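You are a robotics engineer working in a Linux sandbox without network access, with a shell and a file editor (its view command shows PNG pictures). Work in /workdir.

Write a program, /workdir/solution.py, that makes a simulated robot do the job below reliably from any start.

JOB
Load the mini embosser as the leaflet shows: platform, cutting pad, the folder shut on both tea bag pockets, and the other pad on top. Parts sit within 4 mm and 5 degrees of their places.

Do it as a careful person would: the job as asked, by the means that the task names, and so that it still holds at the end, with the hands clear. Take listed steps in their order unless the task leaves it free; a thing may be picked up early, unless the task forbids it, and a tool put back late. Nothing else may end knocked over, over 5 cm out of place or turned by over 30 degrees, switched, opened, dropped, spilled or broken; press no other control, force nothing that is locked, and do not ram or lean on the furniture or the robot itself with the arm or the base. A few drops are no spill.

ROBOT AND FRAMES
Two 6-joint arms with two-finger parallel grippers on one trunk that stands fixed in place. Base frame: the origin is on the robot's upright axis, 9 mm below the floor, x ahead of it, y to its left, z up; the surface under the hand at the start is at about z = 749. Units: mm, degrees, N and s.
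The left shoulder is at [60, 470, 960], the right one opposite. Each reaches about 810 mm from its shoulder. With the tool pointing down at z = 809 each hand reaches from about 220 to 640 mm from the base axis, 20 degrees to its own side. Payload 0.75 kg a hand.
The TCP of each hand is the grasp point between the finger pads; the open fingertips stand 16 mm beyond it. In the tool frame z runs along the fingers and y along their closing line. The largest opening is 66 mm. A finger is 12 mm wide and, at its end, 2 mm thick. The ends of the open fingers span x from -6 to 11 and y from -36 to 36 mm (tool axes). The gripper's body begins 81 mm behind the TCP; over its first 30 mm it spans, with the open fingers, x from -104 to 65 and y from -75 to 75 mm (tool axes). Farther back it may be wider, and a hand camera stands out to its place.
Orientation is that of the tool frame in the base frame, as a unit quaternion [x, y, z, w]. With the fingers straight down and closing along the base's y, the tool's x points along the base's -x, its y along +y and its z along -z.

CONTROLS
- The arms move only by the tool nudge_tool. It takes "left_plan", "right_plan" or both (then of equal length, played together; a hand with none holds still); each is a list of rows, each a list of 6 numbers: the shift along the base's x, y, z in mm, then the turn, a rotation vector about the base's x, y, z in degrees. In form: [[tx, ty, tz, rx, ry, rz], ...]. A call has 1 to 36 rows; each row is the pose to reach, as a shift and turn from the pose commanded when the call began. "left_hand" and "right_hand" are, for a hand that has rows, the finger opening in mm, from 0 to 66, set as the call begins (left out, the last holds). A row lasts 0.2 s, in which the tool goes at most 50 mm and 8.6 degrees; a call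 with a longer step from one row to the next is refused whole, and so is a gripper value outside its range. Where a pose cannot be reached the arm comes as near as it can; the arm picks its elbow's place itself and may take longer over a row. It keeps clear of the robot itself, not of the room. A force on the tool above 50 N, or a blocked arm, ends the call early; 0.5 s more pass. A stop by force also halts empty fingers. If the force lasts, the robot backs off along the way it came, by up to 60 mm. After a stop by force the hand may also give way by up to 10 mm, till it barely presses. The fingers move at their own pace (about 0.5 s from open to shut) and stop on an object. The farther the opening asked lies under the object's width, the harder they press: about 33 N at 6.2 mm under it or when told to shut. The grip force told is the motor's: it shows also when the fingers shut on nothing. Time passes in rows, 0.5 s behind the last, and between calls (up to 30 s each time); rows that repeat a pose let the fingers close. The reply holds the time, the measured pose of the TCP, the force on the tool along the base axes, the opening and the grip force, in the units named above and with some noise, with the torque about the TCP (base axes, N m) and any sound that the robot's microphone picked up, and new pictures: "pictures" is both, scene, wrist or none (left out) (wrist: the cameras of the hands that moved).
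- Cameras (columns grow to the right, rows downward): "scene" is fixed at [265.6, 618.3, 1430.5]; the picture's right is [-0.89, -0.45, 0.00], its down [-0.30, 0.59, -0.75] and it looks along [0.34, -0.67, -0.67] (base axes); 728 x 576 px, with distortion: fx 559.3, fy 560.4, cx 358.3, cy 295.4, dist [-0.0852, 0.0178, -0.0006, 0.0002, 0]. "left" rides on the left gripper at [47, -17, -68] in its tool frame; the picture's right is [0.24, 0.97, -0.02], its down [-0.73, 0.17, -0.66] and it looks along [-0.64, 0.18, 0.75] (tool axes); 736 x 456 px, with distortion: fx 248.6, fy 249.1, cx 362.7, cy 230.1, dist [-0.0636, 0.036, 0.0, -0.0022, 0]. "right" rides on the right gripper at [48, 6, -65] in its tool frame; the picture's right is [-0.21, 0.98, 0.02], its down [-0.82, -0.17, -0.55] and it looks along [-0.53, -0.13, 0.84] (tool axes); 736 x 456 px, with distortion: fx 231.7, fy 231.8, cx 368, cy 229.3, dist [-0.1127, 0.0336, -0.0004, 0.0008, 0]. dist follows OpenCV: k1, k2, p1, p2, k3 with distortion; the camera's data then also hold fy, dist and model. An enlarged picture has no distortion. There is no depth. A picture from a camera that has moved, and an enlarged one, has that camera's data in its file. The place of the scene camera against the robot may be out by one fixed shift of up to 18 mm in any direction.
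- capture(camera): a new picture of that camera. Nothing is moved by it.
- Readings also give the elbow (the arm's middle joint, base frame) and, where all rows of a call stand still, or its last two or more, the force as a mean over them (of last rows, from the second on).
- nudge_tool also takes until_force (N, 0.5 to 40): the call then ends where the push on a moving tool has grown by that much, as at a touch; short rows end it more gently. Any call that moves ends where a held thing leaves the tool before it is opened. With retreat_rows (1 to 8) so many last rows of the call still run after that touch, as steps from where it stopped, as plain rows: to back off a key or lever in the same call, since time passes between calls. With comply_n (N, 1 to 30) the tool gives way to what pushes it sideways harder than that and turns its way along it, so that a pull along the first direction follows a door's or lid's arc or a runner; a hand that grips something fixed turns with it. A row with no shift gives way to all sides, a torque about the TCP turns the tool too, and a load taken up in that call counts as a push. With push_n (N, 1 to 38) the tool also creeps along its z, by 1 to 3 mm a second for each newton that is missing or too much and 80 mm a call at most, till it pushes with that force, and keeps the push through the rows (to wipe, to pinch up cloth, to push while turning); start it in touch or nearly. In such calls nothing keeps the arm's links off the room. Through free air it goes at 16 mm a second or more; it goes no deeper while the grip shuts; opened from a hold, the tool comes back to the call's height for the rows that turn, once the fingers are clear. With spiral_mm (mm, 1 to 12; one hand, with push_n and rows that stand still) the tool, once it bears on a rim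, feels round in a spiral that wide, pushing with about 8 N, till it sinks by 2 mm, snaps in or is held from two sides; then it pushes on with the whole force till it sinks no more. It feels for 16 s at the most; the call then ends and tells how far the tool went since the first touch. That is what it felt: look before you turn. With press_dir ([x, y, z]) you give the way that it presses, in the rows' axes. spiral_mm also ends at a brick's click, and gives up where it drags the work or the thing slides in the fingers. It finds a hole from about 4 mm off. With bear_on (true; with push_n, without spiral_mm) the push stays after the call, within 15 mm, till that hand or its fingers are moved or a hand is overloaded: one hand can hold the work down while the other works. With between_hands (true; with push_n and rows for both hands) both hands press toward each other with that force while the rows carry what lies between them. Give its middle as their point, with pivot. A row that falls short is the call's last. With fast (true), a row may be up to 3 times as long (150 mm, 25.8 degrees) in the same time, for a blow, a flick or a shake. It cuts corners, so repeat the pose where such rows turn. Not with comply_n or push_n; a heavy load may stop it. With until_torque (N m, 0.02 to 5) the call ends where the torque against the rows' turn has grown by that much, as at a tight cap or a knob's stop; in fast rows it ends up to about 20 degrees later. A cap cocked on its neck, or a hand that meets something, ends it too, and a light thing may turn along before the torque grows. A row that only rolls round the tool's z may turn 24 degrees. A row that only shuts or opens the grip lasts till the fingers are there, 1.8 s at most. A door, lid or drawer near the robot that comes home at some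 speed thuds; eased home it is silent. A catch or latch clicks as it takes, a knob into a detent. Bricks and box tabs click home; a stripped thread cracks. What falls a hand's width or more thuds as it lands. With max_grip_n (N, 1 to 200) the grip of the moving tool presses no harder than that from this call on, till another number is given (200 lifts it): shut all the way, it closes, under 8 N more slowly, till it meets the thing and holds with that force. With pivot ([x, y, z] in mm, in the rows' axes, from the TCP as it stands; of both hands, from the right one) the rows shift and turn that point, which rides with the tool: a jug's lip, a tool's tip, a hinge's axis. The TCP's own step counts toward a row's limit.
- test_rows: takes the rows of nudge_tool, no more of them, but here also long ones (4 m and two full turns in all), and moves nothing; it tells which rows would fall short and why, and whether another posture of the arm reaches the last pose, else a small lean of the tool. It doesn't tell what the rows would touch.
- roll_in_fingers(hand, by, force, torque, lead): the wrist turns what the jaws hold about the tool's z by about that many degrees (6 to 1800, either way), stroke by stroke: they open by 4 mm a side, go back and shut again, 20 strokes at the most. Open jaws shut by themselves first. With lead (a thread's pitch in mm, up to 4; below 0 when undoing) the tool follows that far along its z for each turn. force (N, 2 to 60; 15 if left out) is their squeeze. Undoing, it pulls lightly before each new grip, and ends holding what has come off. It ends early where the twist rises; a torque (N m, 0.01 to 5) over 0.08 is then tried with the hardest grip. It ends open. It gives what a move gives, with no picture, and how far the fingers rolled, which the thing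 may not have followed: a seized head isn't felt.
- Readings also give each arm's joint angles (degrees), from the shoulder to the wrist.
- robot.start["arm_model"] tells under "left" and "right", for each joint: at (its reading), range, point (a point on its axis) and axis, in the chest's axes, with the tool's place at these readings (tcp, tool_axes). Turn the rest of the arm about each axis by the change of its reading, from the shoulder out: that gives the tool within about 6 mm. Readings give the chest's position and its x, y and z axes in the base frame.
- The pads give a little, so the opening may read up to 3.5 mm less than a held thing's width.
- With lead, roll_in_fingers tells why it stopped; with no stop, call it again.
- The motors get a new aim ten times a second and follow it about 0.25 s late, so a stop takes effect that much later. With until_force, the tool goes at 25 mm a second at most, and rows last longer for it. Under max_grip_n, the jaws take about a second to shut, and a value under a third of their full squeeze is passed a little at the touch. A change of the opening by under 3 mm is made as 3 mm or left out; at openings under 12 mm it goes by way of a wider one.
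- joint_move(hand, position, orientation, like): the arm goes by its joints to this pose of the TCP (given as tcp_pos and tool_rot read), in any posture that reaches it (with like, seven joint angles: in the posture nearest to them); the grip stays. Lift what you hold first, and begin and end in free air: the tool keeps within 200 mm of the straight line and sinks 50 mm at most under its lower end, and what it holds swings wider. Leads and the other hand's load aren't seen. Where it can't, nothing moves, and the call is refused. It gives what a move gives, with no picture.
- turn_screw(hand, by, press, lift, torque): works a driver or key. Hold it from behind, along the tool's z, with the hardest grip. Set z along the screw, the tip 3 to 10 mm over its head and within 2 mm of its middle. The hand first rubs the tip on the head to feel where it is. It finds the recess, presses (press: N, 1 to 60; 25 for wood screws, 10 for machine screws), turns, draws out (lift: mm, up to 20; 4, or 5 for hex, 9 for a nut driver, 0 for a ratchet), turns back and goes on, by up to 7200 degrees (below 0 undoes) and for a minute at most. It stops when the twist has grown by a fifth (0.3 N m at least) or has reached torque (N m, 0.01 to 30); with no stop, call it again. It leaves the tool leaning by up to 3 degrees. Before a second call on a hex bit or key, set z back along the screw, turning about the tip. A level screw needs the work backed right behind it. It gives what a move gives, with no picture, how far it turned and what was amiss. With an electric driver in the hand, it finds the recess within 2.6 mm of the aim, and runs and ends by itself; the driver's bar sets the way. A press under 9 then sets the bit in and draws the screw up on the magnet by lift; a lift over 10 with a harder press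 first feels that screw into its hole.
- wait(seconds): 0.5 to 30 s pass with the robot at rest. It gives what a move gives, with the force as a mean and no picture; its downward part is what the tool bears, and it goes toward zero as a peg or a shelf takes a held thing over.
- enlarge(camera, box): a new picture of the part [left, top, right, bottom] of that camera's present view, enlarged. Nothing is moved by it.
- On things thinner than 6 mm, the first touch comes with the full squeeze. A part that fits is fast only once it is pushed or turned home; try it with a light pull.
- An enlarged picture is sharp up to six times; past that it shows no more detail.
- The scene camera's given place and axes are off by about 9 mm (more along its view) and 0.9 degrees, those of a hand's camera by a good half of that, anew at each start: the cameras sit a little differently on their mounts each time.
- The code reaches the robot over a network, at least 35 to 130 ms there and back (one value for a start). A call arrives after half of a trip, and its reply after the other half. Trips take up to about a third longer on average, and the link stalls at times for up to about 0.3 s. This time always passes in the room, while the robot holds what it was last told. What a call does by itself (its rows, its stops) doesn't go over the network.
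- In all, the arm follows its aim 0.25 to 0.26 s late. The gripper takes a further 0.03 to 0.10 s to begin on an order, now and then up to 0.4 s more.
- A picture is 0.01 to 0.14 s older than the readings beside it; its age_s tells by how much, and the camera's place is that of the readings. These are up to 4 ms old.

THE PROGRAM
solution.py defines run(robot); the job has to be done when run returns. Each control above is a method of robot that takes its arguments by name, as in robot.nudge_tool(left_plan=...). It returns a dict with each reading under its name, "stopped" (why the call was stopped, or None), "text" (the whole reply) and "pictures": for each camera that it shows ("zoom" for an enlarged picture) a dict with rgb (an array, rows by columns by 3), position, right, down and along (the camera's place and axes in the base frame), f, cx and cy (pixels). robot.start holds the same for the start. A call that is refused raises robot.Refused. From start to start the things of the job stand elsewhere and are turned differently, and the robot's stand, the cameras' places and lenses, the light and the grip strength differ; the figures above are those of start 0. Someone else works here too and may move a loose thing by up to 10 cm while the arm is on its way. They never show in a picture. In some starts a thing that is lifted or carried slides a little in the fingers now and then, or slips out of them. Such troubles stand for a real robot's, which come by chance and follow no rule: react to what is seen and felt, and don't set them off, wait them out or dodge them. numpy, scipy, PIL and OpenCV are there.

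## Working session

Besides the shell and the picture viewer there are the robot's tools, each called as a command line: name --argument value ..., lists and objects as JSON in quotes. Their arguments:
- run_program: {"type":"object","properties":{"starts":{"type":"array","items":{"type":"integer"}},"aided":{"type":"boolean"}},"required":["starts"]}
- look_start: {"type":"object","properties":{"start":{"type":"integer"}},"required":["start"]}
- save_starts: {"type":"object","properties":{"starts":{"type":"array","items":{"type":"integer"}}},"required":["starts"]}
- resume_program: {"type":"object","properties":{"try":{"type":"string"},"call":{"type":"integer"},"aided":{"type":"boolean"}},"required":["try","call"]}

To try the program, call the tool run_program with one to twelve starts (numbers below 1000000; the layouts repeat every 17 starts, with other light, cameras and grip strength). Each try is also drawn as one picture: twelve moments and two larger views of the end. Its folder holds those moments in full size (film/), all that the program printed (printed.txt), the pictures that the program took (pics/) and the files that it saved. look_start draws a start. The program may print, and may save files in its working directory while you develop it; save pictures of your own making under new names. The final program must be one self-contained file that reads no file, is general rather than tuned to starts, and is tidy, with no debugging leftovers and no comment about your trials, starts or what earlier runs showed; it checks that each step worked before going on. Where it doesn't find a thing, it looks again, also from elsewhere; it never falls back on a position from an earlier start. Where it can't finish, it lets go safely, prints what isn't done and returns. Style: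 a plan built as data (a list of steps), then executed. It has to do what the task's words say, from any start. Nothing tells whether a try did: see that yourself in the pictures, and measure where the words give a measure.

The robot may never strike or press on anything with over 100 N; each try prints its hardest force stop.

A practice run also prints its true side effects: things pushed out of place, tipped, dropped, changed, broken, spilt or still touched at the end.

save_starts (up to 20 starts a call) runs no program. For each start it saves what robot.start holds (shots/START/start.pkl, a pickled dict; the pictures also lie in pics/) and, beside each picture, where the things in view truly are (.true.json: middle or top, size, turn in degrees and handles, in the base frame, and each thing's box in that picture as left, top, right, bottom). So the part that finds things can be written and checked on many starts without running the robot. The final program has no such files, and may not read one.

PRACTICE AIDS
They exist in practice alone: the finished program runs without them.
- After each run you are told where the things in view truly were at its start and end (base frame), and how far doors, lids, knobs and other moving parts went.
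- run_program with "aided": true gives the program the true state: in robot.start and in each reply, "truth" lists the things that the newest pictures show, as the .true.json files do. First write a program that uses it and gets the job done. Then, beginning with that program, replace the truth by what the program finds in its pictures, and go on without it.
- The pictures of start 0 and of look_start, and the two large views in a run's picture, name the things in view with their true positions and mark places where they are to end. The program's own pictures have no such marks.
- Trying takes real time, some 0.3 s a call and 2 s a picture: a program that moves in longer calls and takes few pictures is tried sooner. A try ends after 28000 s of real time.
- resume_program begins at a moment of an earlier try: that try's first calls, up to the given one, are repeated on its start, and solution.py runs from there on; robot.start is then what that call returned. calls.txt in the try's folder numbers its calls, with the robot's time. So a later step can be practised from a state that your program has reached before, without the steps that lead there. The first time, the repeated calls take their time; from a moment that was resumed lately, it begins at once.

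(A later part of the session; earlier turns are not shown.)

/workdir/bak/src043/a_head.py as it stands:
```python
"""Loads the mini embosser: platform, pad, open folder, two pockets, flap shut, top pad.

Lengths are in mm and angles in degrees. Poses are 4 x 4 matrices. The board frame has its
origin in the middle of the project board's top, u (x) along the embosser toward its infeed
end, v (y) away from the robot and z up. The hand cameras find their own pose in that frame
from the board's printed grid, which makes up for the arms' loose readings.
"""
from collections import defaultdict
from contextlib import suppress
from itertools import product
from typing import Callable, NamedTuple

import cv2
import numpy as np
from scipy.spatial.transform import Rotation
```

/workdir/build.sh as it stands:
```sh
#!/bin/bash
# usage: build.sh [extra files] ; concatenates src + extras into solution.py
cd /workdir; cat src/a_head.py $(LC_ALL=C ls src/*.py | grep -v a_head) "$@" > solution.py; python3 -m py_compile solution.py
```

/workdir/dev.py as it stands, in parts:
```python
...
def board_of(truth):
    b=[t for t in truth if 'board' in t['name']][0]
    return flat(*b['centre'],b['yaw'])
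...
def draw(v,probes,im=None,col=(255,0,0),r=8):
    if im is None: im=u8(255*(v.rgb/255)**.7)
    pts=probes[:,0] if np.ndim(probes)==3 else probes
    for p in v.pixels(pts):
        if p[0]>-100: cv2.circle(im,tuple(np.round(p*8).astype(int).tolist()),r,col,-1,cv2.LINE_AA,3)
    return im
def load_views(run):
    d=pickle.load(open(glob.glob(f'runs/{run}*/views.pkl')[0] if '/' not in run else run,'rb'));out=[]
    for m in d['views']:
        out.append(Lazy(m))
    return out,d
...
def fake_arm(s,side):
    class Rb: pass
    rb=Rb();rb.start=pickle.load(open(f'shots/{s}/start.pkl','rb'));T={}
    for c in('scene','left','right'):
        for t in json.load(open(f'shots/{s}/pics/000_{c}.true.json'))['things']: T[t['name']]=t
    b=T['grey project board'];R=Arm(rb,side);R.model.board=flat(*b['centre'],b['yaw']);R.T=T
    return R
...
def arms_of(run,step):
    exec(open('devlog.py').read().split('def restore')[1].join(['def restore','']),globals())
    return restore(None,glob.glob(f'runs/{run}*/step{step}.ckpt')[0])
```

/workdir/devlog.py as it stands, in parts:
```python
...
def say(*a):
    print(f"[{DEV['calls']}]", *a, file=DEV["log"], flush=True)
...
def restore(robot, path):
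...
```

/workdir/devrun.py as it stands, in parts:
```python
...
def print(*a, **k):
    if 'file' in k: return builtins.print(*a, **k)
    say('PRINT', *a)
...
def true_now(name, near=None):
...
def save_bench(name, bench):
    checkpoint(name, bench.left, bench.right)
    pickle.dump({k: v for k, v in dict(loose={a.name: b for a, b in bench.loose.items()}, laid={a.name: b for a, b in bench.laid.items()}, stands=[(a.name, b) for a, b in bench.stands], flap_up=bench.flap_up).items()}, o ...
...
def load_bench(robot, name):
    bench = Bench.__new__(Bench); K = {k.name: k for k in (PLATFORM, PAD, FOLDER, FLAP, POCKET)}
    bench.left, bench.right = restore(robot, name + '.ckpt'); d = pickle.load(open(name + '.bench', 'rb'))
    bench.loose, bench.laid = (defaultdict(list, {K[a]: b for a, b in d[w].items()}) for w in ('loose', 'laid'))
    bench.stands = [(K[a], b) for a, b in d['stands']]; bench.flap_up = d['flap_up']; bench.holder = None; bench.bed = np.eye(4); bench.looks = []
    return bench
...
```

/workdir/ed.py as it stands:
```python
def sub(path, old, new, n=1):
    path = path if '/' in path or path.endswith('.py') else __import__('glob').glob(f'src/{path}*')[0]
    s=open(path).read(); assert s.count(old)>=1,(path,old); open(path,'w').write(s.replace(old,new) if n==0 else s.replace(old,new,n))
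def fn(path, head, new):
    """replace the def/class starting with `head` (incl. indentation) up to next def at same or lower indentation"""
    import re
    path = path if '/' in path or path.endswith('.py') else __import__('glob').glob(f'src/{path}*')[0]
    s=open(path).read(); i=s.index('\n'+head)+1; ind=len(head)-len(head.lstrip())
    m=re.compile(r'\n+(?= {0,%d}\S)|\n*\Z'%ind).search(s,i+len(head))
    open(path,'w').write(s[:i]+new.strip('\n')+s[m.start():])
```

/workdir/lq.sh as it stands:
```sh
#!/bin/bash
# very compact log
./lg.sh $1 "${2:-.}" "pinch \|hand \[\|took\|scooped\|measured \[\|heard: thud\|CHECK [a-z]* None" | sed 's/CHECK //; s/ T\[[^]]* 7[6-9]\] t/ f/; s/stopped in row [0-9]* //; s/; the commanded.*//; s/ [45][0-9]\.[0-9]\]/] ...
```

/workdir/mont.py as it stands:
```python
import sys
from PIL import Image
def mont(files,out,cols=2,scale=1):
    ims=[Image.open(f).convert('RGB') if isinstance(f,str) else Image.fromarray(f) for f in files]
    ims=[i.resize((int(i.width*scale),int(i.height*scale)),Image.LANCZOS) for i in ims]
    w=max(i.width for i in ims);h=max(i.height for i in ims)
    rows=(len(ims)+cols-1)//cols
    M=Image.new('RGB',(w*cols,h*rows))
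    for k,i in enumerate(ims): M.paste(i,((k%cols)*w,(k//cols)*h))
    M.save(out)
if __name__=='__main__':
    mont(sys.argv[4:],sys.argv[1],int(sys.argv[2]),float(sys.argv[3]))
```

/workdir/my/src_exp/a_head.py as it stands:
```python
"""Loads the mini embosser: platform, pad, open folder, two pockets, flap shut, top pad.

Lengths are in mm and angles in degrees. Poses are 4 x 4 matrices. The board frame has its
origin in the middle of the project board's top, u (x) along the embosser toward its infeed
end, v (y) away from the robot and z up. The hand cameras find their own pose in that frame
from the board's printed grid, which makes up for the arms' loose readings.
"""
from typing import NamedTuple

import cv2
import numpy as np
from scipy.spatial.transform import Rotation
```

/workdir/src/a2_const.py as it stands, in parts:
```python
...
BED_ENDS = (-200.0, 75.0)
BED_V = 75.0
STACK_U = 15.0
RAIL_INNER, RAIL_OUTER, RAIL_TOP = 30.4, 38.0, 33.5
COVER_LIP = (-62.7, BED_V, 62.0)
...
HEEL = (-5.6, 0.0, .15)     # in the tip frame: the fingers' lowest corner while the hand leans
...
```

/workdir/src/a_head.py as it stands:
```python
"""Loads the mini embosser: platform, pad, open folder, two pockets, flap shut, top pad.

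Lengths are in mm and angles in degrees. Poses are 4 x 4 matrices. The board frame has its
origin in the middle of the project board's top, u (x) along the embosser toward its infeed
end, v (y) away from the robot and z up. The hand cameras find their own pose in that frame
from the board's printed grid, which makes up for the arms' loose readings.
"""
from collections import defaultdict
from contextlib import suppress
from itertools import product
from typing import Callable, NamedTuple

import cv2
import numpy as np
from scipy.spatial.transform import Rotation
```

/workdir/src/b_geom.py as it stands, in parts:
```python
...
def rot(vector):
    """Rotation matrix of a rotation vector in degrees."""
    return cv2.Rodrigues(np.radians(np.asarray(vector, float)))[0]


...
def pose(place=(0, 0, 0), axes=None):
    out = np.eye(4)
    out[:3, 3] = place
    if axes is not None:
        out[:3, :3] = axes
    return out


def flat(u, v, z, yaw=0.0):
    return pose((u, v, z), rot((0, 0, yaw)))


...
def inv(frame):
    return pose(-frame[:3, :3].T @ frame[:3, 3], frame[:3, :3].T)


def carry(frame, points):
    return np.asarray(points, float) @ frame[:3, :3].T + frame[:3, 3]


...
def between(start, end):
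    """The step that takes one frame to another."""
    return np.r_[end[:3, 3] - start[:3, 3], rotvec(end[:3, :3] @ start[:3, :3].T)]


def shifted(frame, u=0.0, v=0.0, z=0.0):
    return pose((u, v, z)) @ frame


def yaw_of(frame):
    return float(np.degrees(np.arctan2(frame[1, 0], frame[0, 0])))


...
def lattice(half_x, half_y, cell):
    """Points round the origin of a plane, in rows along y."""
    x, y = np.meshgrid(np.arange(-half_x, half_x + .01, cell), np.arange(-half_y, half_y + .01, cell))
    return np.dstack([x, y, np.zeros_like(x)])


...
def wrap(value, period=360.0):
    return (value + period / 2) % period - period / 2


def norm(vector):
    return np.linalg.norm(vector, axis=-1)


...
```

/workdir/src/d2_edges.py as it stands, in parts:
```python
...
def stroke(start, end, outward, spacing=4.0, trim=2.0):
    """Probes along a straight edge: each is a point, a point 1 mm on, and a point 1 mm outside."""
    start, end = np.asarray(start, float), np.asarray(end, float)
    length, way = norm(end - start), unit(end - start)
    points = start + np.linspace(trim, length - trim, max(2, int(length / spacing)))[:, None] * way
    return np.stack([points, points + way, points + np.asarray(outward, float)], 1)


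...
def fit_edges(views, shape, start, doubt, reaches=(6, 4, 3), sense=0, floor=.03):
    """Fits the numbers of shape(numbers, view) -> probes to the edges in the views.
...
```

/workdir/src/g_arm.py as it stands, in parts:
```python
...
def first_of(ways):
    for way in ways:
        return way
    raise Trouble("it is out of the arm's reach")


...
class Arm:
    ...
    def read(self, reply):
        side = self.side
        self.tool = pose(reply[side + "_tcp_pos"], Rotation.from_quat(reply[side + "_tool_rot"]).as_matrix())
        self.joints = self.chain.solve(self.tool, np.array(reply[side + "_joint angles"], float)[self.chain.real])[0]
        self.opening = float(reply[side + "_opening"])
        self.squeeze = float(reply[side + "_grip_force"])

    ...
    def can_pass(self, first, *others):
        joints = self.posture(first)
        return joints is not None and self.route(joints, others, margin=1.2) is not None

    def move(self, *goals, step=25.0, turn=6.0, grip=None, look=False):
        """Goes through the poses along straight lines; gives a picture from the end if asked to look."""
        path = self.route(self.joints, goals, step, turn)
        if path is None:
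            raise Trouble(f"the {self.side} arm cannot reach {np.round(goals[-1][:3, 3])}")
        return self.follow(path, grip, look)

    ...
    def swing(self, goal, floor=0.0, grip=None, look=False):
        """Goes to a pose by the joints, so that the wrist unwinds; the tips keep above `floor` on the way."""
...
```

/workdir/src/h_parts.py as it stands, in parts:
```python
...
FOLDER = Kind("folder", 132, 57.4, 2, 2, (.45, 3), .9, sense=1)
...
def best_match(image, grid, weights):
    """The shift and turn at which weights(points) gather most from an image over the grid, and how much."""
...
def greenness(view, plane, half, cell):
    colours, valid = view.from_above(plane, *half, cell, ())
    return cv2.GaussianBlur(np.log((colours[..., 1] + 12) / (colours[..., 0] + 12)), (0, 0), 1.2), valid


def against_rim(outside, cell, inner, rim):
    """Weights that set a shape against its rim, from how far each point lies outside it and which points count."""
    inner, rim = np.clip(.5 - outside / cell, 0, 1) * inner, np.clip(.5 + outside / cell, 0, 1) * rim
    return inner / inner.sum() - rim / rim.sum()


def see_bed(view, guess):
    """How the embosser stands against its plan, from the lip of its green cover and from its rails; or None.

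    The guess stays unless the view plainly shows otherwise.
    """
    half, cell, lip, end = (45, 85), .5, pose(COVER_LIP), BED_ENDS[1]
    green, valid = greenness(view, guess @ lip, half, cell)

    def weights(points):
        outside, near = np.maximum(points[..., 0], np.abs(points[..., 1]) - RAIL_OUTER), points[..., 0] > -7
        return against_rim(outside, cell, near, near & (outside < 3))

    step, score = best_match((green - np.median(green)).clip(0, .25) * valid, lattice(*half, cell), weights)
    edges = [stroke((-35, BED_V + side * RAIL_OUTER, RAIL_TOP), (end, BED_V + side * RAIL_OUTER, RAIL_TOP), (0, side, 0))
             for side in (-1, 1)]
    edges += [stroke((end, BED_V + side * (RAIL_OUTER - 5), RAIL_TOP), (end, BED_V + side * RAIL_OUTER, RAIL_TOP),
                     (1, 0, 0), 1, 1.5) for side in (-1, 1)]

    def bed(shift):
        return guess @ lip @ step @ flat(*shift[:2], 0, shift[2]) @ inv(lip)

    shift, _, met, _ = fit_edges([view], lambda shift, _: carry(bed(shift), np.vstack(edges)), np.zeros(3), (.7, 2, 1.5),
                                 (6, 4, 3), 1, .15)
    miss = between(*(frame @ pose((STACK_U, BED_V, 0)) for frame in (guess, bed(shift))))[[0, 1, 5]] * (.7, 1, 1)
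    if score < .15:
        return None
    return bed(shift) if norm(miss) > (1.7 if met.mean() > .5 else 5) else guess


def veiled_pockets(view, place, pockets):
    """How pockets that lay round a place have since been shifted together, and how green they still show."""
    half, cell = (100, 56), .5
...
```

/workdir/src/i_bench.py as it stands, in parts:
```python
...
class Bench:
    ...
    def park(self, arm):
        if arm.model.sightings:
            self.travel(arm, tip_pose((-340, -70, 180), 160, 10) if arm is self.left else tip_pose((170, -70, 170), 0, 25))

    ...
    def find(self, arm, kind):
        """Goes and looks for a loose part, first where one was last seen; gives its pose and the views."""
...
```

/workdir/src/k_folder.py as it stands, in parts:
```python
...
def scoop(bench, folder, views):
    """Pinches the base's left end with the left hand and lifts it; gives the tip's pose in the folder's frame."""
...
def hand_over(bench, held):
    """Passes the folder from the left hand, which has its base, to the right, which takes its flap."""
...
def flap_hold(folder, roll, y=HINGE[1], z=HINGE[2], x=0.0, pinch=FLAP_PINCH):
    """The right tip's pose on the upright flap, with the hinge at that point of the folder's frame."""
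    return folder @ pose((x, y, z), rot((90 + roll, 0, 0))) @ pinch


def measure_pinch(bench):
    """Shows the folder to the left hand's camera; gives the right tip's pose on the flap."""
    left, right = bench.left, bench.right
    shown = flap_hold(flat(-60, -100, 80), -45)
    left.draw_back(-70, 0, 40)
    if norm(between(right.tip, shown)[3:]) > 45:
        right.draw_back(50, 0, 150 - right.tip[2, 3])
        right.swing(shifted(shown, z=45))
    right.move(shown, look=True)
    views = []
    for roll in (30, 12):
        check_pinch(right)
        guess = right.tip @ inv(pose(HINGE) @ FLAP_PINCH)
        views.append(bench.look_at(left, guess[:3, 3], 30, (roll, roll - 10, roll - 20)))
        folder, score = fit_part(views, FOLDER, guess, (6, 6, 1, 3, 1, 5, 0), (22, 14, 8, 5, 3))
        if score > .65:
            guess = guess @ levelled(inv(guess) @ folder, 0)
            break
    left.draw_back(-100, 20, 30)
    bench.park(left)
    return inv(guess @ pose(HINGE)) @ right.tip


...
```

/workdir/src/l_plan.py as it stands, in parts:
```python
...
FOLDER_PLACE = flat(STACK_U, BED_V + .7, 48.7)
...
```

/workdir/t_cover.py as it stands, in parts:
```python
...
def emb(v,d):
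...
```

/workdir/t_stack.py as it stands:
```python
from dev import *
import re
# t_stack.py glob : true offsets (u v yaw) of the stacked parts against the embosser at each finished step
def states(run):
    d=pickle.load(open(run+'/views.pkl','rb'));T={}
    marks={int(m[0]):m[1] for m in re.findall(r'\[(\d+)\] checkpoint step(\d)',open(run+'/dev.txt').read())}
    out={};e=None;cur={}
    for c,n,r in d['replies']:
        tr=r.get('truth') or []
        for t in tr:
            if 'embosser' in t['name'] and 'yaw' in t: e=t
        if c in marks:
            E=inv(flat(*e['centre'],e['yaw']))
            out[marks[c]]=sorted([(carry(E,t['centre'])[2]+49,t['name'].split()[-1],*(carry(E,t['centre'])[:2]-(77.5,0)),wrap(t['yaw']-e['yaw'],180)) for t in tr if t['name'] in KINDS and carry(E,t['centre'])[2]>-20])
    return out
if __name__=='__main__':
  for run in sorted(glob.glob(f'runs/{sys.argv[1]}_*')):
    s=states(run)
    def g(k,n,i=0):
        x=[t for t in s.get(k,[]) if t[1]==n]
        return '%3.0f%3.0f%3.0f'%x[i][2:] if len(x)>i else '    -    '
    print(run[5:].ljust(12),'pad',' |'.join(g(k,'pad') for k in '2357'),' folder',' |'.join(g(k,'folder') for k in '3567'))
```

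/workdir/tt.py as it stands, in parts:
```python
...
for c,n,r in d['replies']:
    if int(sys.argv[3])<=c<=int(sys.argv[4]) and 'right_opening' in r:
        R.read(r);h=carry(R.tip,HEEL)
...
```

run_program --starts '[10,13,16,20,12,22]' --aided true

```text
start 10: the program ran to its end; ended at 454 s after 176 calls; force stops 0; side effects: none; picture: runs/045_start10/film.png
truly, at the start (base frame, mm): mini platform middle [619.0, -230.0, 758.0], turned 84.0 degrees; mini cutting pad middle [526.0, -232.0, 763.0], turned -86.0 degrees; mini embossing folder middle [374.0, 210.0, 765.0], turned 86.0 degrees; small tea bag pocket middle [389.0, 52.0, 762.0], turned -80.0 degrees; small tea bag pocket middle [398.0, -62.0, 762.0], turned -88.0 degrees; mini cutting pad middle [423.0, -241.0, 763.0], turned -84.0 degrees; mini folder flap middle [317.0, 215.0, 765.0], turned to 180.0 degrees (shut 0.0, open 180.0); mini crank middle [551.0, 83.0, 818.0], turned to -0.0 degrees (shut 0.0, open 360.0); mini embosser middle [574.0, 55.0, 800.0], turned -85.0 degrees; mini roller middle [572.0, 78.0, 771.0], turned to -0.0 degrees (shut 0.0, open 360.0); grey project board middle [505.0, -13.0, 751.0], turned -85.0 degrees
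truly, at the end (base frame, mm): mini platform middle [581.0, -23.0, 788.0], turned -85.0 degrees; mini cutting pad middle [581.0, -21.0, 796.0], turned -85.0 degrees; mini embossing folder middle [354.0, 11.0, 757.0], turned -172.0 degrees; small tea bag pocket middle [388.0, 75.0, 761.0], turned -109.0 degrees; small tea bag pocket middle [389.0, -65.0, 766.0], turned -87.0 degrees; mini cutting pad middle [423.0, -241.0, 763.0], turned -84.0 degrees; mini folder flap middle [361.0, -45.0, 759.0], turned to 173.8 degrees (shut 0.0, open 180.0); grey project board middle [505.0, -13.0, 751.0], turned -85.0 degrees; mini crank middle [551.0, 83.0, 818.0], turned to -0.1 degrees (shut 0.0, open 360.0); mini embosser middle [574.0, 55.0, 800.0], turned -85.0 degrees; leaflet middle [787.0, 131.0, 872.0], turned -90.0 degrees
truly, parts that move: mini folder flap turns from 0 (shut) to 180 (open) degrees: 180 at the start, 163.8 to 180 on the way, 173.8 at the end; mini crank turns from 0 (shut) to 360 (open) degrees: -0 at the start, -0.1 to -0 on the way, -0.1 at the end; mini roller turns from 0 (shut) to 360 (open) degrees: -0 at the start, -0.1 to -0 on the way, -0.1 at the end

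start 13: the program ran to its end; ended at 546 s after 275 calls; force stops 0; side effects: none; picture: runs/045_start13/film.png
truly, at the start (base frame, mm): mini platform middle [576.0, -267.0, 762.0], turned 83.0 degrees; mini cutting pad middle [485.0, -269.0, 767.0], turned -94.0 degrees; mini embossing folder middle [390.0, 195.0, 769.0], turned -102.0 degrees; small tea bag pocket middle [390.0, 32.0, 766.0], turned -88.0 degrees; small tea bag pocket middle [383.0, -83.0, 766.0], turned -96.0 degrees; mini cutting pad middle [382.0, -263.0, 767.0], turned -92.0 degrees; mini folder flap middle [446.0, 183.0, 769.0], turned to 180.0 degrees (shut 0.0, open 180.0); mini crank middle [554.0, 39.0, 822.0], turned to -0.0 degrees (shut 0.0, open 360.0); mini embosser middle [573.0, 9.0, 804.0], turned -93.0 degrees; mini roller middle [575.0, 31.0, 775.0], turned to -0.0 degrees (shut 0.0, open 360.0); grey project board middle [495.0, -49.0, 755.0], turned -93.0 degrees
truly, at the end (base frame, mm): mini platform middle [568.0, -68.0, 792.0], turned -93.0 degrees; mini cutting pad middle [569.0, -69.0, 809.0], turned -93.0 degrees; mini embossing folder middle [568.0, -68.0, 803.0], turned -93.0 degrees; small tea bag pocket middle [568.0, -100.0, 805.0], turned -93.0 degrees; small tea bag pocket middle [570.0, -37.0, 805.0], turned -92.0 degrees; mini cutting pad middle [568.0, -68.0, 800.0], turned -93.0 degrees; mini folder flap middle [568.0, -68.0, 807.0], turned to -0.0 degrees (shut 0.0, open 180.0); grey project board middle [495.0, -49.0, 755.0], turned -93.0 degrees; mini crank middle [554.0, 39.0, 822.0], turned to -0.2 degrees (shut 0.0, open 360.0); mini embosser middle [573.0, 9.0, 804.0], turned -93.0 degrees; mini roller middle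 [575.0, 31.0, 775.0], turned to -0.2 degrees (shut 0.0, open 360.0); leaflet middle [771.0, -26.0, 876.0], turned -96.0 degrees
truly, parts that move: mini folder flap turns from 0 (shut) to 180 (open) degrees: 180 at the start, -0 to 180 on the way, -0 at the end; mini crank turns from 0 (shut) to 360 (open) degrees: -0 at the start, -0.2 to -0 on the way, -0.2 at the end; mini roller turns from 0 (shut) to 360 (open) degrees: -0 at the start, -0.2 to -0 on the way, -0.2 at the end

start 16: the program ran to its end; ended at 498 s after 233 calls; force stops 0; side effects: none; picture: runs/045_start16/film.png
truly, at the start (base frame, mm): mini platform middle [385.0, -124.0, 761.0], turned 94.0 degrees; mini cutting pad middle [414.0, -296.0, 765.0], turned -91.0 degrees; mini embossing folder middle [298.0, 160.0, 767.0], turned -93.0 degrees; small tea bag pocket middle [301.0, -1.0, 764.0], turned -85.0 degrees; small tea bag pocket middle [301.0, -116.0, 764.0], turned -93.0 degrees; mini cutting pad middle [311.0, -296.0, 765.0], turned -89.0 degrees; mini folder flap middle [355.0, 157.0, 767.0], turned to 180.0 degrees (shut 0.0, open 180.0); mini crank middle [464.0, 16.0, 820.0], turned to -0.0 degrees (shut 0.0, open 360.0); mini embosser middle [486.0, -13.0, 803.0], turned -90.0 degrees; mini roller middle [486.0, 9.0, 773.0], turned to -0.0 degrees (shut 0.0, open 360.0); grey project board middle [411.0, -76.0, 754.0], turned -90.0 degrees; leaflet middle [701.0, -3.0, 874.0], turned -87.0 degrees
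truly, at the end (base frame, mm): mini platform middle [487.0, -90.0, 791.0], turned -90.0 degrees; mini cutting pad middle [487.0, -91.0, 808.0], turned -90.0 degrees; mini embossing folder middle [486.0, -90.0, 801.0], turned -90.0 degrees; small tea bag pocket middle [483.0, -58.0, 803.0], turned -90.0 degrees; small tea bag pocket middle [483.0, -124.0, 803.0], turned -90.0 degrees; mini cutting pad middle [487.0, -89.0, 799.0], turned -90.0 degrees; mini folder flap middle [486.0, -90.0, 805.0], turned to -0.0 degrees (shut 0.0, open 180.0); grey project board middle [411.0, -76.0, 754.0], turned -90.0 degrees; mini crank middle [465.0, 16.0, 820.0], turned to -0.2 degrees (shut 0.0, open 360.0); mini embosser middle [486.0, -13.0, 803.0], turned -90.0 degrees; mini roller middle [486.0, 9.0, 773.0], turned to -0.2 degrees (shut 0.0, open 360.0); leaflet middle [701.0, -3.0, 874.0], turned -87.0 degrees
truly, parts that move: mini folder flap turns from 0 (shut) to 180 (open) degrees: 180 at the start, -0 to 180 on the way, -0 at the end; mini crank turns from 0 (shut) to 360 (open) degrees: -0 at the start, -0.2 to -0 on the way, -0.2 at the end; mini roller turns from 0 (shut) to 360 (open) degrees: -0 at the start, -0.2 to -0 on the way, -0.2 at the end

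start 20: the program ran to its end; ended at 614 s after 277 calls; force stops 0; side effects: none; picture: runs/045_start20/film.png
truly, at the start (base frame, mm): mini platform middle [569.0, -313.0, 755.0], turned 99.0 degrees; mini cutting pad middle [479.0, -320.0, 760.0], turned -88.0 degrees; mini embossing folder middle [339.0, 125.0, 761.0], turned 92.0 degrees; small tea bag pocket middle [349.0, -32.0, 759.0], turned -82.0 degrees; small tea bag pocket middle [356.0, -147.0, 759.0], turned -90.0 degrees; mini cutting pad middle [376.0, -326.0, 760.0], turned -86.0 degrees; mini crank middle [512.0, -6.0, 814.0], turned to -0.0 degrees (shut 0.0, open 360.0); mini folder flap middle [282.0, 123.0, 761.0], turned to 180.0 degrees (shut 0.0, open 180.0); mini embosser middle [535.0, -34.0, 797.0], turned -87.0 degrees; mini roller middle [533.0, -12.0, 767.0], turned to -0.0 degrees (shut 0.0, open 360.0); grey project board middle [463.0, -101.0, 748.0], turned -87.0 degrees
truly, at the end (base frame, mm): mini platform middle [538.0, -113.0, 785.0], turned -87.0 degrees; mini cutting pad middle [546.0, -112.0, 793.0], turned -88.0 degrees; mini embossing folder middle [538.0, -112.0, 796.0], turned -87.0 degrees; small tea bag pocket middle [540.0, -80.0, 797.0], turned -85.0 degrees; small tea bag pocket middle [544.0, -143.0, 797.0], turned -88.0 degrees; mini cutting pad middle [539.0, -112.0, 802.0], turned -87.0 degrees; mini folder flap middle [538.0, -112.0, 799.0], turned to -0.0 degrees (shut 0.0, open 180.0); grey project board middle [463.0, -101.0, 748.0], turned -87.0 degrees; mini crank middle [512.0, -6.0, 814.0], turned to -0.2 degrees (shut 0.0, open 360.0); mini embosser middle [535.0, -34.0, 797.0], turned -87.0 degrees
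truly, parts that move: mini crank turns from 0 (shut) to 360 (open) degrees: -0 at the start, -0.2 to -0 on the way, -0.2 at the end; mini folder flap turns from 0 (shut) to 180 (open) degrees: 180 at the start, -0 to 180 on the way, -0 at the end; mini roller turns from 0 (shut) to 360 (open) degrees: -0 at the start, -0.2 to -0 on the way, -0.2 at the end

start 12: the program ran to its end; ended at 496 s after 236 calls; force stops 0; side effects: none; picture: runs/045_start12/film.png
truly, at the start (base frame, mm): mini platform middle [595.0, -225.0, 763.0], turned 81.0 degrees; mini cutting pad middle [506.0, -286.0, 768.0], turned -86.0 degrees; mini embossing folder middle [349.0, 158.0, 769.0], turned -85.0 degrees; small tea bag pocket middle [368.0, -1.0, 767.0], turned -80.0 degrees; small tea bag pocket middle [378.0, -116.0, 767.0], turned -88.0 degrees; mini cutting pad middle [403.0, -294.0, 768.0], turned -84.0 degrees; grey project board middle [484.0, -67.0, 756.0], turned -85.0 degrees; mini folder flap middle [405.0, 162.0, 769.0], turned to 180.0 degrees (shut 0.0, open 180.0); mini crank middle [530.0, 29.0, 822.0], turned to -0.0 degrees (shut 0.0, open 360.0); mini embosser middle [554.0, 2.0, 805.0], turned -85.0 degrees; mini roller middle [552.0, 24.0, 775.0], turned to -0.0 degrees (shut 0.0, open 360.0)
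truly, at the end (base frame, mm): mini platform middle [560.0, -75.0, 793.0], turned -86.0 degrees; mini cutting pad middle [560.0, -73.0, 810.0], turned -85.0 degrees; mini embossing folder middle [559.0, -75.0, 804.0], turned -85.0 degrees; small tea bag pocket middle [556.0, -44.0, 806.0], turned -85.0 degrees; small tea bag pocket middle [562.0, -104.0, 806.0], turned -83.0 degrees; mini cutting pad middle [560.0, -74.0, 801.0], turned -85.0 degrees; mini folder flap middle [559.0, -75.0, 807.0], turned to -0.0 degrees (shut 0.0, open 180.0); grey project board middle [484.0, -67.0, 756.0], turned -85.0 degrees; mini crank middle [530.0, 29.0, 822.0], turned to -0.1 degrees (shut 0.0, open 360.0); mini embosser middle [554.0, 2.0, 805.0], turned -85.0 degrees; mini roller middle [552.0, 24.0, 775.0], turned to -0.1 degrees (shut 0.0, open 360.0); leaflet middle [787.0, -2.0, 877.0], turned -80.0 degrees
truly, parts that move: mini folder flap turns from 0 (shut) to 180 (open) degrees: 180 at the start, -0 to 180 on the way, -0 at the end; mini crank turns from 0 (shut) to 360 (open) degrees: -0 at the start, -0.1 to -0 on the way, -0.1 at the end; mini roller turns from 0 (shut) to 360 (open) degrees: -0 at the start, -0.1 to -0 on the way, -0.1 at the end

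start 22: the program ran to its end; ended at 520 s after 210 calls; force stops 0; side effects: none; picture: runs/045_start22/film.png
truly, at the start (base frame, mm): mini platform middle [443.0, -326.0, 750.0], turned -95.0 degrees; mini cutting pad middle [364.0, -317.0, 754.0], turned -93.0 degrees; mini embossing folder middle [259.0, 142.0, 756.0], turned -92.0 degrees; small tea bag pocket middle [260.0, -18.0, 753.0], turned -87.0 degrees; small tea bag pocket middle [257.0, -133.0, 753.0], turned -95.0 degrees; mini cutting pad middle [261.0, -314.0, 754.0], turned -91.0 degrees; mini crank middle [425.0, -7.0, 809.0], turned to -0.0 degrees (shut 0.0, open 360.0); mini folder flap middle [316.0, 140.0, 756.0], turned to 180.0 degrees (shut 0.0, open 180.0); mini embosser middle [445.0, -37.0, 792.0], turned -92.0 degrees; mini roller middle [445.0, -14.0, 762.0], turned to -0.0 degrees (shut 0.0, open 360.0); grey project board middle [368.0, -97.0, 743.0], turned -92.0 degrees; leaflet middle [664.0, -143.0, 863.0], turned -90.0 degrees
truly, at the end (base frame, mm): mini platform middle [441.0, -114.0, 780.0], turned -92.0 degrees; mini cutting pad middle [442.0, -111.0, 788.0], turned -92.0 degrees; mini embossing folder middle [442.0, -111.0, 790.0], turned -92.0 degrees; small tea bag pocket middle [436.0, -82.0, 792.0], turned -91.0 degrees; small tea bag pocket middle [434.0, -144.0, 792.0], turned -91.0 degrees; mini cutting pad middle [441.0, -112.0, 797.0], turned -91.0 degrees; mini folder flap middle [442.0, -111.0, 794.0], turned to -0.0 degrees (shut 0.0, open 180.0); grey project board middle [368.0, -97.0, 743.0], turned -92.0 degrees; mini crank middle [425.0, -7.0, 809.0], turned to -0.2 degrees (shut 0.0, open 360.0); mini embosser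 middle [445.0, -37.0, 792.0], turned -92.0 degrees; leaflet middle [664.0, -143.0, 863.0], turned -90.0 degrees
truly, parts that move: mini crank turns from 0 (shut) to 360 (open) degrees: -0 at the start, -0.2 to -0 on the way, -0.2 at the end; mini folder flap turns from 0 (shut) to 180 (open) degrees: 180 at the start, -0 to 180 on the way, -0 at the end; mini roller turns from 0 (shut) to 360 (open) degrees: -0 at the start, -0.2 to -0 on the way, -0.2 at the end
```

```bash
cd /workdir && cat > fin.py <<'E'
from dev import *
import re
# fin.py RUN : final true offsets (u v yaw) of all parts, from the last aided reply
from t_stack import states
for run in sorted(glob.glob(f'runs/{sys.argv[1]}_*')):
    s=states(run)
    for k in sys.argv[2] if len(sys.argv)>2 else '8':
        x=s.get(k,[]);w=max([norm(np.array(t[2:4])) for t in x]+[0])
        print(run[9:],k,' '.join('%s(%.0f %.0f %.0f)'%(t[1][:3],*t[2:]) for t in x).replace('-0 ','0 ').replace('-0)','0)'),'worst %.1f'%w)
E
python3 fin.py 045 5678; ./lq.sh 045 | grep "start10\|start20\|start22"; ls runs/045_start10
```

```text
start10 5  worst 0.0
start10 6  worst 0.0
start10 7  worst 0.0
start10 8  worst 0.0
start12 5 pla(0 -2 0) pad(0 4 0) fol(0 1 0) poc(-30 0 0) poc(30 2 2) worst 30.3
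start12 6 pla(0 -2 0) pad(0 4 0) fol(0 0 0) poc(-30 0 0) poc(30 1 2) worst 30.3
start12 7 pla(0 -2 0) pad(0 4 0) fol(0 0 0) poc(-30 0 0) poc(30 1 2) pad(-1 -1 0) worst 30.3
start12 8 pla(0 -1 -1) pad(-1 -1 0) fol(0 -2 0) poc(-32 -2 0) poc(29 -1 2) pad(-2 -1 0) worst 31.6
start13 5 pla(0 -1 0) pad(0 1 -1) fol(0 0 0) poc(-31 0 1) poc(32 2 0) worst 31.6
start13 6 pla(0 -1 0) pad(0 1 -1) fol(0 -1 0) poc(-31 0 1) poc(32 1 0) worst 31.6
start13 7 pla(0 -1 0) pad(0 1 -1) fol(0 -1 0) poc(-31 0 1) poc(32 1 0) pad(2 0 -1) worst 31.6
start13 8 pla(0 -1 0) pad(0 -1 0) fol(0 -1 0) poc(-31 -1 1) poc(32 1 0) pad(1 0 0) worst 31.6
start16 5 pla(0 0 0) pad(-2 2 0) fol(0 0 0) poc(-32 -2 1) poc(32 -2 0) worst 32.6
start16 6 pla(0 0 0) pad(-2 2 0) fol(0 -1 0) poc(-32 -3 0) poc(32 -3 -1) worst 32.6
start16 7 pla(0 0 0) pad(-2 2 0) fol(0 -1 0) poc(-32 -3 0) poc(32 -3 -1) pad(0 -1 0) worst 32.6
start16 8 pla(0 1 0) pad(-2 1 0) fol(0 0 0) poc(-32 -3 0) poc(34 -3 0) pad(0 1 0) worst 33.6
start20 5 pla(1 0 0) pad(0 7 0) fol(-1 0 0) poc(-32 1 2) poc(31 1 -1) worst 32.4
start20 6 pla(1 0 0) pad(0 7 0) fol(-1 0 0) poc(-32 1 2) poc(31 1 -1) worst 32.4
start20 7 pla(1 0 0) pad(0 7 0) fol(-1 0 0) poc(-32 1 2) poc(31 1 -1) pad(-1 0 0) worst 32.4
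start20 8 pla(2 -1 0) pad(1 7 -1) fol(1 -1 0) poc(-31 3 2) poc(32 3 -1) pad(1 0 0) worst 32.0
start22 5 pla(0 0 0) pad(-3 6 -1) fol(-4 5 -1) poc(-32 0 0) poc(31 -2 1) worst 32.5
start22 6 pla(0 0 0) pad(-3 6 -1) fol(-4 5 -1) poc(-32 0 0) poc(31 -2 1) worst 32.5
start22 7 pla(0 0 0) pad(-3 6 -1) fol(-4 5 -1) poc(-32 0 0) poc(31 -2 1) pad(-1 1 0) worst 32.5
start22 8 pla(0 -1 0) pad(-3 0 0) fol(-3 0 0) poc(-32 -7 1) poc(30 -7 1) pad(-2 -1 1) worst 33.1
== 045_start10|[68] platform [15.6 74.6] 0.2 T[17 75] 0 |[93] pad [14 76] 0.8 T[15 75] 0 |[117] P the right arm cannot reach [-30 -45 150]|[128] P the left arm cannot reach [-32 -81 82]|[138] P the left arm cannot reach [-32 -81 81]|[148] P the left arm cannot reach [-32 -81 81]|[158] P the left arm cannot reach [-32 -81 81]|[168] P the left arm cannot reach [-32 -81 81]|[175] P the open folder on the pad; the inner pocket in the folder; the outer |
== 045_start20|[27] P the platform is no longer where it was|[76] platform [15.7 75] 0.4 T[15 75] 0 |[89] !! (right hand): the held thing left the tool|[89] P the right arm was stopped: (right hand): the held thing left the tool|[99] pad None T[191 -2 7] 0 t7 |[108] !! (right hand): the held thing left the tool|[108] P the right arm was stopped: (right hand): the held thing left the tool|[118] pad None T[190 -3 7] 0 t7 |[142] pad [14 75] 0 T[15 74] 1 |[188] folder [13.5 76.1] -0.8 T[13 75] 0 f 90.5 |[210] pocket [-16.9 76] 1.5 T[-18 76] 2 f 90.5 |[230] pocket [46.1 76.3] -1.4 T[45 77] -1 f 90.5 |[240] flap [14.7 76.1] -0.8 T[13 75] t -0 |[262] pad [14 74.5] 0 T[13 75] 0 |[276] pad [15 74.5] -0.8 T[15 75] 0 T[15 74] 0 |
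== 045_start22|[38] platform [14.5 74.1] -0.2 T[14 75] 0 |[57] pad [14.5 74.5] 0 T[14 75] 0 |[94] folder [15.5 73.1] 0 T[15 74] 0 f 92.6 |[115] pocket [-13.9 72.8] 1.3 T[-14 67] 2 f 92.6 |[125] slid|[130] pocket [-15.7 70.9] -0.4 T[-16 70] 0 f 92.6 |[140] slid|[145] pocket [-16.1 74.1] -0.2 T[-18 74] 0 f 92.6 |[167] pocket [46.3 73] 0.8 T[45 73] 1 f 92.6 |[177] flap [15.7 73.4] -0.8 T[11 79] t -0 |[197] pad [14 75] 0 T[13 76] 0 |[209] pad [14 74] 0.8 T[12 73] 1 T[11 74] 0 |
calls.txt
dev.txt
film
film.png
pics
printed.txt
solution.py
step1.bench
step1.ckpt
step2.bench
step2.ckpt
views.pkl
```

```bash
cd /workdir; cat > t_drop.py <<'E'
from dev import *
R=[]
for run in sorted(glob.glob(f'runs/{sys.argv[1]}_*/step3.ckpt')):
    run=run[:-11]
    d=pickle.load(open(run+'/views.pkl','rb'));L,A=arms_of(run[5:]+'/..//'+run[5:] if 0 else run[5:],3)
    A=restore(None,run+'/step3.ckpt')[1]
    B=inv(board_of(d['start']['truth']));rep=[(c,r) for c,n,r in d['replies'] if 'right_opening' in r]
    def pk(r,near):
        ts=[t for t in r['truth'] if 'pocket' in t['name']]
        t=min(ts,key=lambda t:norm(carry(B,t['centre'])-near));return np.r_[carry(B,t['centre']),wrap(t['yaw']+yaw_of(B)),t['tilt']]
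    for (c0,a),(c1,b),(c2,e) in zip(rep,rep[1:],rep[2:]):
        if 39<a['right_opening']<44.5 and 45.5<b['right_opening']<48.5:
            A.read(a);h=carry(A.tip,HEEL)
            if h[1]<50: continue
            p0,p1,p2=(pk(x,h) for x in (a,b,e));loc=(p0[:3]-h)@rot((30,0,0))
            R.append((*(p2-p0)[[0,1,3]],a['right_opening'],*loc,p0[2],p0[4]))
            print(run[5:].replace('start',''),c1,'d %.0f %.0f %.0f'%R[-1][:3],'op %.1f loc %.0f %.0f %.0f z%.0f t%.0f'%R[-1][3:],'mid t%.0f'%p1[4] if p1[4]>1 else '')
R=np.array(R);print(R.mean(0),R.std(0))
E
python3 t_drop.py '04[1345]'
```

```text
Traceback (most recent call last):
  File "/workdir/t_drop.py", line 6, in <module>
    A=restore(None,run+'/step3.ckpt')[1]
      ^^^^^^^
NameError: name 'restore' is not defined
```

```bash
cd /workdir && python3 - <<'E'
from ed import *
sub('dev.py',"glob.glob(f'runs/{run}*/views.pkl')[0]","sorted(glob.glob(f'runs/{run}*/views.pkl'),key=len)[0]")
sub('dev.py',"glob.glob(f'runs/{run}*/step{step}.ckpt')[0]","sorted(glob.glob(f'runs/{run}*/step{step}.ckpt'),key=len)[0]")
sub('t_drop.py',"    A=restore(None,run+'/step3.ckpt')[1]\n","")
E
python3 t_drop.py '04[1345]' | sed 's/-0 /0 /g'
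```

```text
041_0 199 d -1 9 0 op 42.1 loc -4 0 11 z72 t30 
041_0 232 d 0 10 0 op 41.9 loc -4 -1 12 z74 t30 
041_6 147 d 2 10 -2 op 42.0 loc -5 0 10 z72 t27 
041_6 210 d 0 8 3 op 42.0 loc -5 -1 11 z72 t29 
043_1 116 d 0 8 2 op 42.1 loc -4 0 10 z72 t30 
043_1 135 d 0 6 1 op 42.1 loc -5 0 10 z72 t29 
043_11 161 d 0 9 1 op 42.0 loc -3 -1 11 z73 t28 
043_11 182 d 2 7 -1 op 42.0 loc -4 -1 12 z72 t29 
043_2 159 d 0 7 2 op 42.1 loc -5 0 11 z74 t30 
043_2 189 d -1 11 -5 op 41.9 loc -2 -1 11 z72 t22 
043_7 165 d 1 8 3 op 42.1 loc -3 -1 11 z72 t27 
043_7 200 d 0 8 -3 op 42.1 loc -4 -1 11 z72 t28 
043_8 175 d 4 7 -12 op 42.2 loc -4 0 10 z72 t33 
043_8 239 d 0 8 1 op 41.2 loc -2 -1 10 z72 t25 
043_9 126 d 1 0 0 op 41.9 loc 0 4 6 z13 t4 
043_9 148 d -1 5 1 op 42.2 loc -3 -1 6 z74 t28 
043_9 177 d 0 7 1 op 41.9 loc -5 -1 11 z73 t30 
044_12 213 d 1 9 1 op 41.9 loc -6 -1 12 z72 t30 
044_12 237 d 1 8 1 op 41.9 loc -5 0 11 z72 t29 
044_14 140 d -2 9 -2 op 42.0 loc 0 -1 11 z73 t28 
044_14 180 d 4 10 4 op 40.8 loc -5 0 16 z81 t42 
044_15 129 d 1 8 0 op 42.2 loc -2 0 9 z72 t33 
044_15 148 d -1 8 1 op 42.2 loc -5 0 9 z72 t32 
044_20 197 d 0 9 4 op 42.0 loc -6 -1 11 z74 t30 
044_20 243 d 0 8 0 op 42.0 loc -4 0 11 z72 t33 
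044_21 119 d 0 9 1 op 41.8 loc -4 -1 11 z73 t30 
044_21 142 d 1 7 2 op 42.0 loc -6 0 10 z73 t30 
045_12 167 d 2 8 0 op 42.1 loc -5 0 11 z72 t34 
045_12 187 d 0 8 2 op 42.1 loc -6 0 10 z71 t30 
045_13 165 d -2 11 4 op 42.0 loc -3 -1 11 z72 t30 
045_13 198 d 1 9 0 op 42.0 loc -2 0 12 z73 t32 
045_16 151 d -1 8 0 op 42.1 loc -1 -1 10 z72 t30 
045_16 183 d 1 11 7 op 42.1 loc -6 -1 15 z80 t39 
045_20 207 d 0 9 1 op 42.0 loc -6 0 10 z72 t30 
045_20 227 d 0 9 -2 op 42.0 loc -5 0 10 z73 t28 
045_22 112 d 1 7 1 op 42.1 loc -4 -2 10 z71 t28 
045_22 164 d 0 6 1 op 42.1 loc -2 -1 8 z70 t28 
[ 0.4   8.1   0.49 41.98 -3.95 -0.42 10.52 71.16 29.32] [1.22 1.92 2.96 0.26 1.57 0.83 1.78 9.9  5.39]
```

```bash
cd /workdir && cat > t_b2.py <<'E'
from dev import *
V,d=load_views('045_start22');ims=[]
for c in (95,115):
    v=min(V,key=lambda l:abs(l.call-c))();b=see_bed(v,np.eye(4));st=pose((15,75,0));print(v.call,between(st,b@st).round(1),v.frame[:3,3])
    e=np.vstack([stroke((-35,75+s*38,33.5),(75,75+s*38,33.5),(0,s,0)) for s in(-1,1)]+[stroke((-62.7,37,62),(-62.7,113,62),(1,0,0),trim=0)])
    ims.append(draw(v,carry(b,e),draw(v,e,None,(0,0,255)))[:,120:620])
mont(ims,'my/a.png',2,1.2)
E
python3 t_b2.py
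```

```text
95 [-0.  -5.6  0.   0.   0.   0.2] [ 50.03  75.48 210.6 ]
115 [-0.  -5.4  0.   0.   0.   0.1] [ 51.02  75.48 210.03]
```

View /workdir/my/a.png

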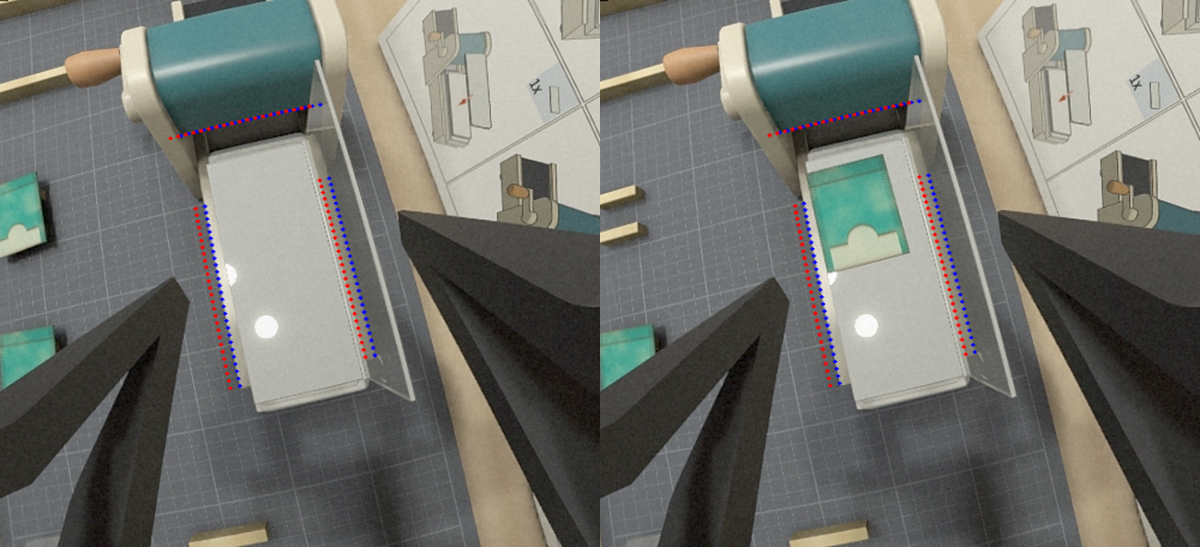

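```bash
cd /workdir && python3 - <<'E'
from ed import *
fn('h_','def see_bed(','''def see_bed(view, guess):
    """How the embosser stands against its plan, from the lip of its green cover and from its rails; or None.

    The guess stays unless the view plainly shows otherwise. The lip's far end does not count: the flap may veil it.
    """
    half, cell, lip, end = (45, 85), .5, pose(COVER_LIP), BED_ENDS[1]
    green, valid = greenness(view, guess @ lip, half, cell)

    def weights(points):
        front, side = points[..., 0], -points[..., 1] - RAIL_OUTER
        along, corner = (abs(front) < 4) & (abs(side + 30) < 30), (abs(side) < 8) & (abs(front + 3) < 2.5)
        return (2 * against_rim(front, cell, along, along) + against_rim(side, cell, corner, corner)) / 3

    step, score = best_match((green - np.median(green)).clip(0, .25) * valid, lattice(*half, cell), weights)
    if score < .14:
        return None
    rails = [stroke((-35, BED_V + side * RAIL_OUTER, RAIL_TOP), (end, BED_V + side * RAIL_OUTER, RAIL_TOP), (0, side, 0))
             for side in (-1, 1)]

    def bed(shift):
        return guess @ lip @ flat(step[0, 3], shift[0], 0, shift[1]) @ inv(lip)

    starts = [(0, 0)] * (abs(step[1, 3]) < 4) + [(step[1, 3], yaw_of(step) + turn) for turn in (0, -2, 2)]
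    for start in starts:
        shift, _, met, _ = fit_edges([view], lambda shift, _: carry(bed(shift), np.vstack(rails)), start, (2, 1.5),
                                     (6, 4, 3), 1, .15)
        miss = between(*(frame @ pose((STACK_U, BED_V, 0)) for frame in (guess, bed(shift))))[[0, 1, 5]] * (.6, 1, 1)
        if met[:len(rails[0])].mean() > .7:
            return bed(shift) if norm(miss) > 1.7 else guess
    return guess @ lip @ step @ inv(lip) if norm(step[:2, 3]) > 6 else guess
''')
sub('h_','[(0, 0)] * (abs(step[1, 3]) < 4)','[(0, 0)] * bool(abs(step[1, 3]) < 4)')
E
cat > t_bed.py <<'E'
from dev import *
exec(open('t_cover.py').read().split("if not os")[0])
from multiprocessing import Pool
st=pose((STACK_U,BED_V,0))
def one(run):
    V,d=load_views(run+'/views.pkl');out=[];n=0
    for l in V:
        c,t=l.m['frame'][:3,3],l.m['tip'][:3,3]
        if l.side=='right' and l.m['opening']>60 and norm(t+(t-c)*(t[2]-50)/(c[2]-t[2])-(15,75,50))<12 and c[1]>45:
            v=l();e=emb(l,d);b=see_bed(v,np.eye(4));n+=1
            x=None if b is None else between(e@st,b@st)[[0,1,5]].round(1)
            if x is None or norm(x[:2])>1.6: out.append(f'{run[5:]} {v.call} {between(st,e@st)[[0,1,5]].round()} {x}')
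    return n,out
R=Pool(2).map(one,sorted(glob.glob('runs/04[345]_*')))
print(sum(r[0] for r in R));print('\n'.join(sum((r[1] for r in R),[])))
E
time OMP_NUM_THREADS=1 python3 t_bed.py
```

```text
338
043_start10 145 [-3.  9.  2.] [-1.3 -1.8 -1.4]
044_start16 100 [-22.  24.   5.] [ 0.8 -1.4 -3.5]
045_start13 94 [ 0. -0.  0.] None
045_start13 96 [ 0. -0.  0.] None
045_start13 241 [ 0. -0.  0.] None
045_start13 243 [ 0. -0.  0.] None
045_start13 265 [ 0. -0.  0.] None
045_start20 267 [-1.  0.  0.] [ 1.6 -2.5 -0.1]
045_start22 201 [-0. -0.  0.] [ 1.7 -3.5  0.2]
real	0m53.315s
user	1m32.494s
sys	0m0.602s
```

```bash
cd /workdir && python3 - <<'E'
from ed import *
sub('k_','''    shown = flap_hold(flat(-60, -100, 80), -45)
''','''    shows = (flap_hold(flat(u, v, 80), roll) for roll, v, u in product((-45, -35), (-100, -120, -140), (-60, -40)))
    shown = first_of(show for show in shows if right.can_pass(shifted(show, z=45), show))
''')
E
cat > t_r2.py <<'E'
from dev import *
for s in range(17):
    R=fake_arm(s,'right')
    print(s,[(u,v,roll) for roll, v, u in product((-45, -35), (-100, -120, -140), (-60, -40)) if R.can_pass(shifted(flap_hold(flat(u, v, 80), roll), z=45), flap_hold(flat(u, v, 80), roll))][:1],end=' ')
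L,R=arms_of('045_start10',2)
print([(u,v,roll) for roll, v, u in product((-45, -35), (-100, -120, -140), (-60, -40)) if R.can_pass(shifted(flap_hold(flat(u, v, 80), roll), z=45), flap_hold(flat(u, v, 80), roll))][:2])
E
python3 t_r2.py
cat > x1.py <<'E'

RESUME = '/workdir/runs/045_start20/step2'
def resumed(robot):
    bench = load_bench(robot, RESUME)
    arm, place, roll = bench.right, FOLDER_PLACE, 3
    bench.park(arm)
    hand_over(bench, scoop(bench, *bench.find(bench.left, FOLDER)))
    pinch = measure_pinch(bench)
    at = lambda *hinge: flap_hold(place, roll, *hinge, pinch=pinch)
    arm.swing(at(-140, 50, 15))
    arm.move(at(-60, 47, 10), look=True)
    save_bench('held2', bench); pickle.dump(pinch, open('pinch.pkl', 'wb'))
    for h in ((-30, 47, 9), (-20, 47, 9), (-10, 47, 8), (0, 47, 8), (5, 47, 8), (12, 41, 7), (20, 34, 6), (23, 24, 5), (26.5, 14, 3), (27.8, 4, 0)):
        arm.move(at(*h), step=8)
        say(h, true_now('pad', place), true_now('embossing folder'), true_now('flap'))
E
./build.sh devlog.py devrun.py x1.py; grep checkpoint runs/045_start20/dev.txt | head -2
```

```text
0 [(-60, -100, -45)] 1 [(-60, -100, -45)] 2 [(-60, -100, -45)] 3 [(-60, -100, -45)] 4 [(-60, -100, -45)] 5 [(-60, -100, -45)] 6 [(-60, -100, -45)] 7 [(-60, -100, -45)] 8 [(-60, -100, -45)] 9 [(-60, -100, -45)] 10 [(-60, -120, -45)] 11 [(-60, -100, -45)] 12 [(-60, -100, -45)] 13 [(-60, -100, -45)] 14 [(-60, -100, -45)] 15 [(-60, -100, -45)] 16 [(-60, -100, -45)] [(-40, -120, -45), (-60, -140, -45)]
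[76] checkpoint step1
[142] checkpoint step2
```

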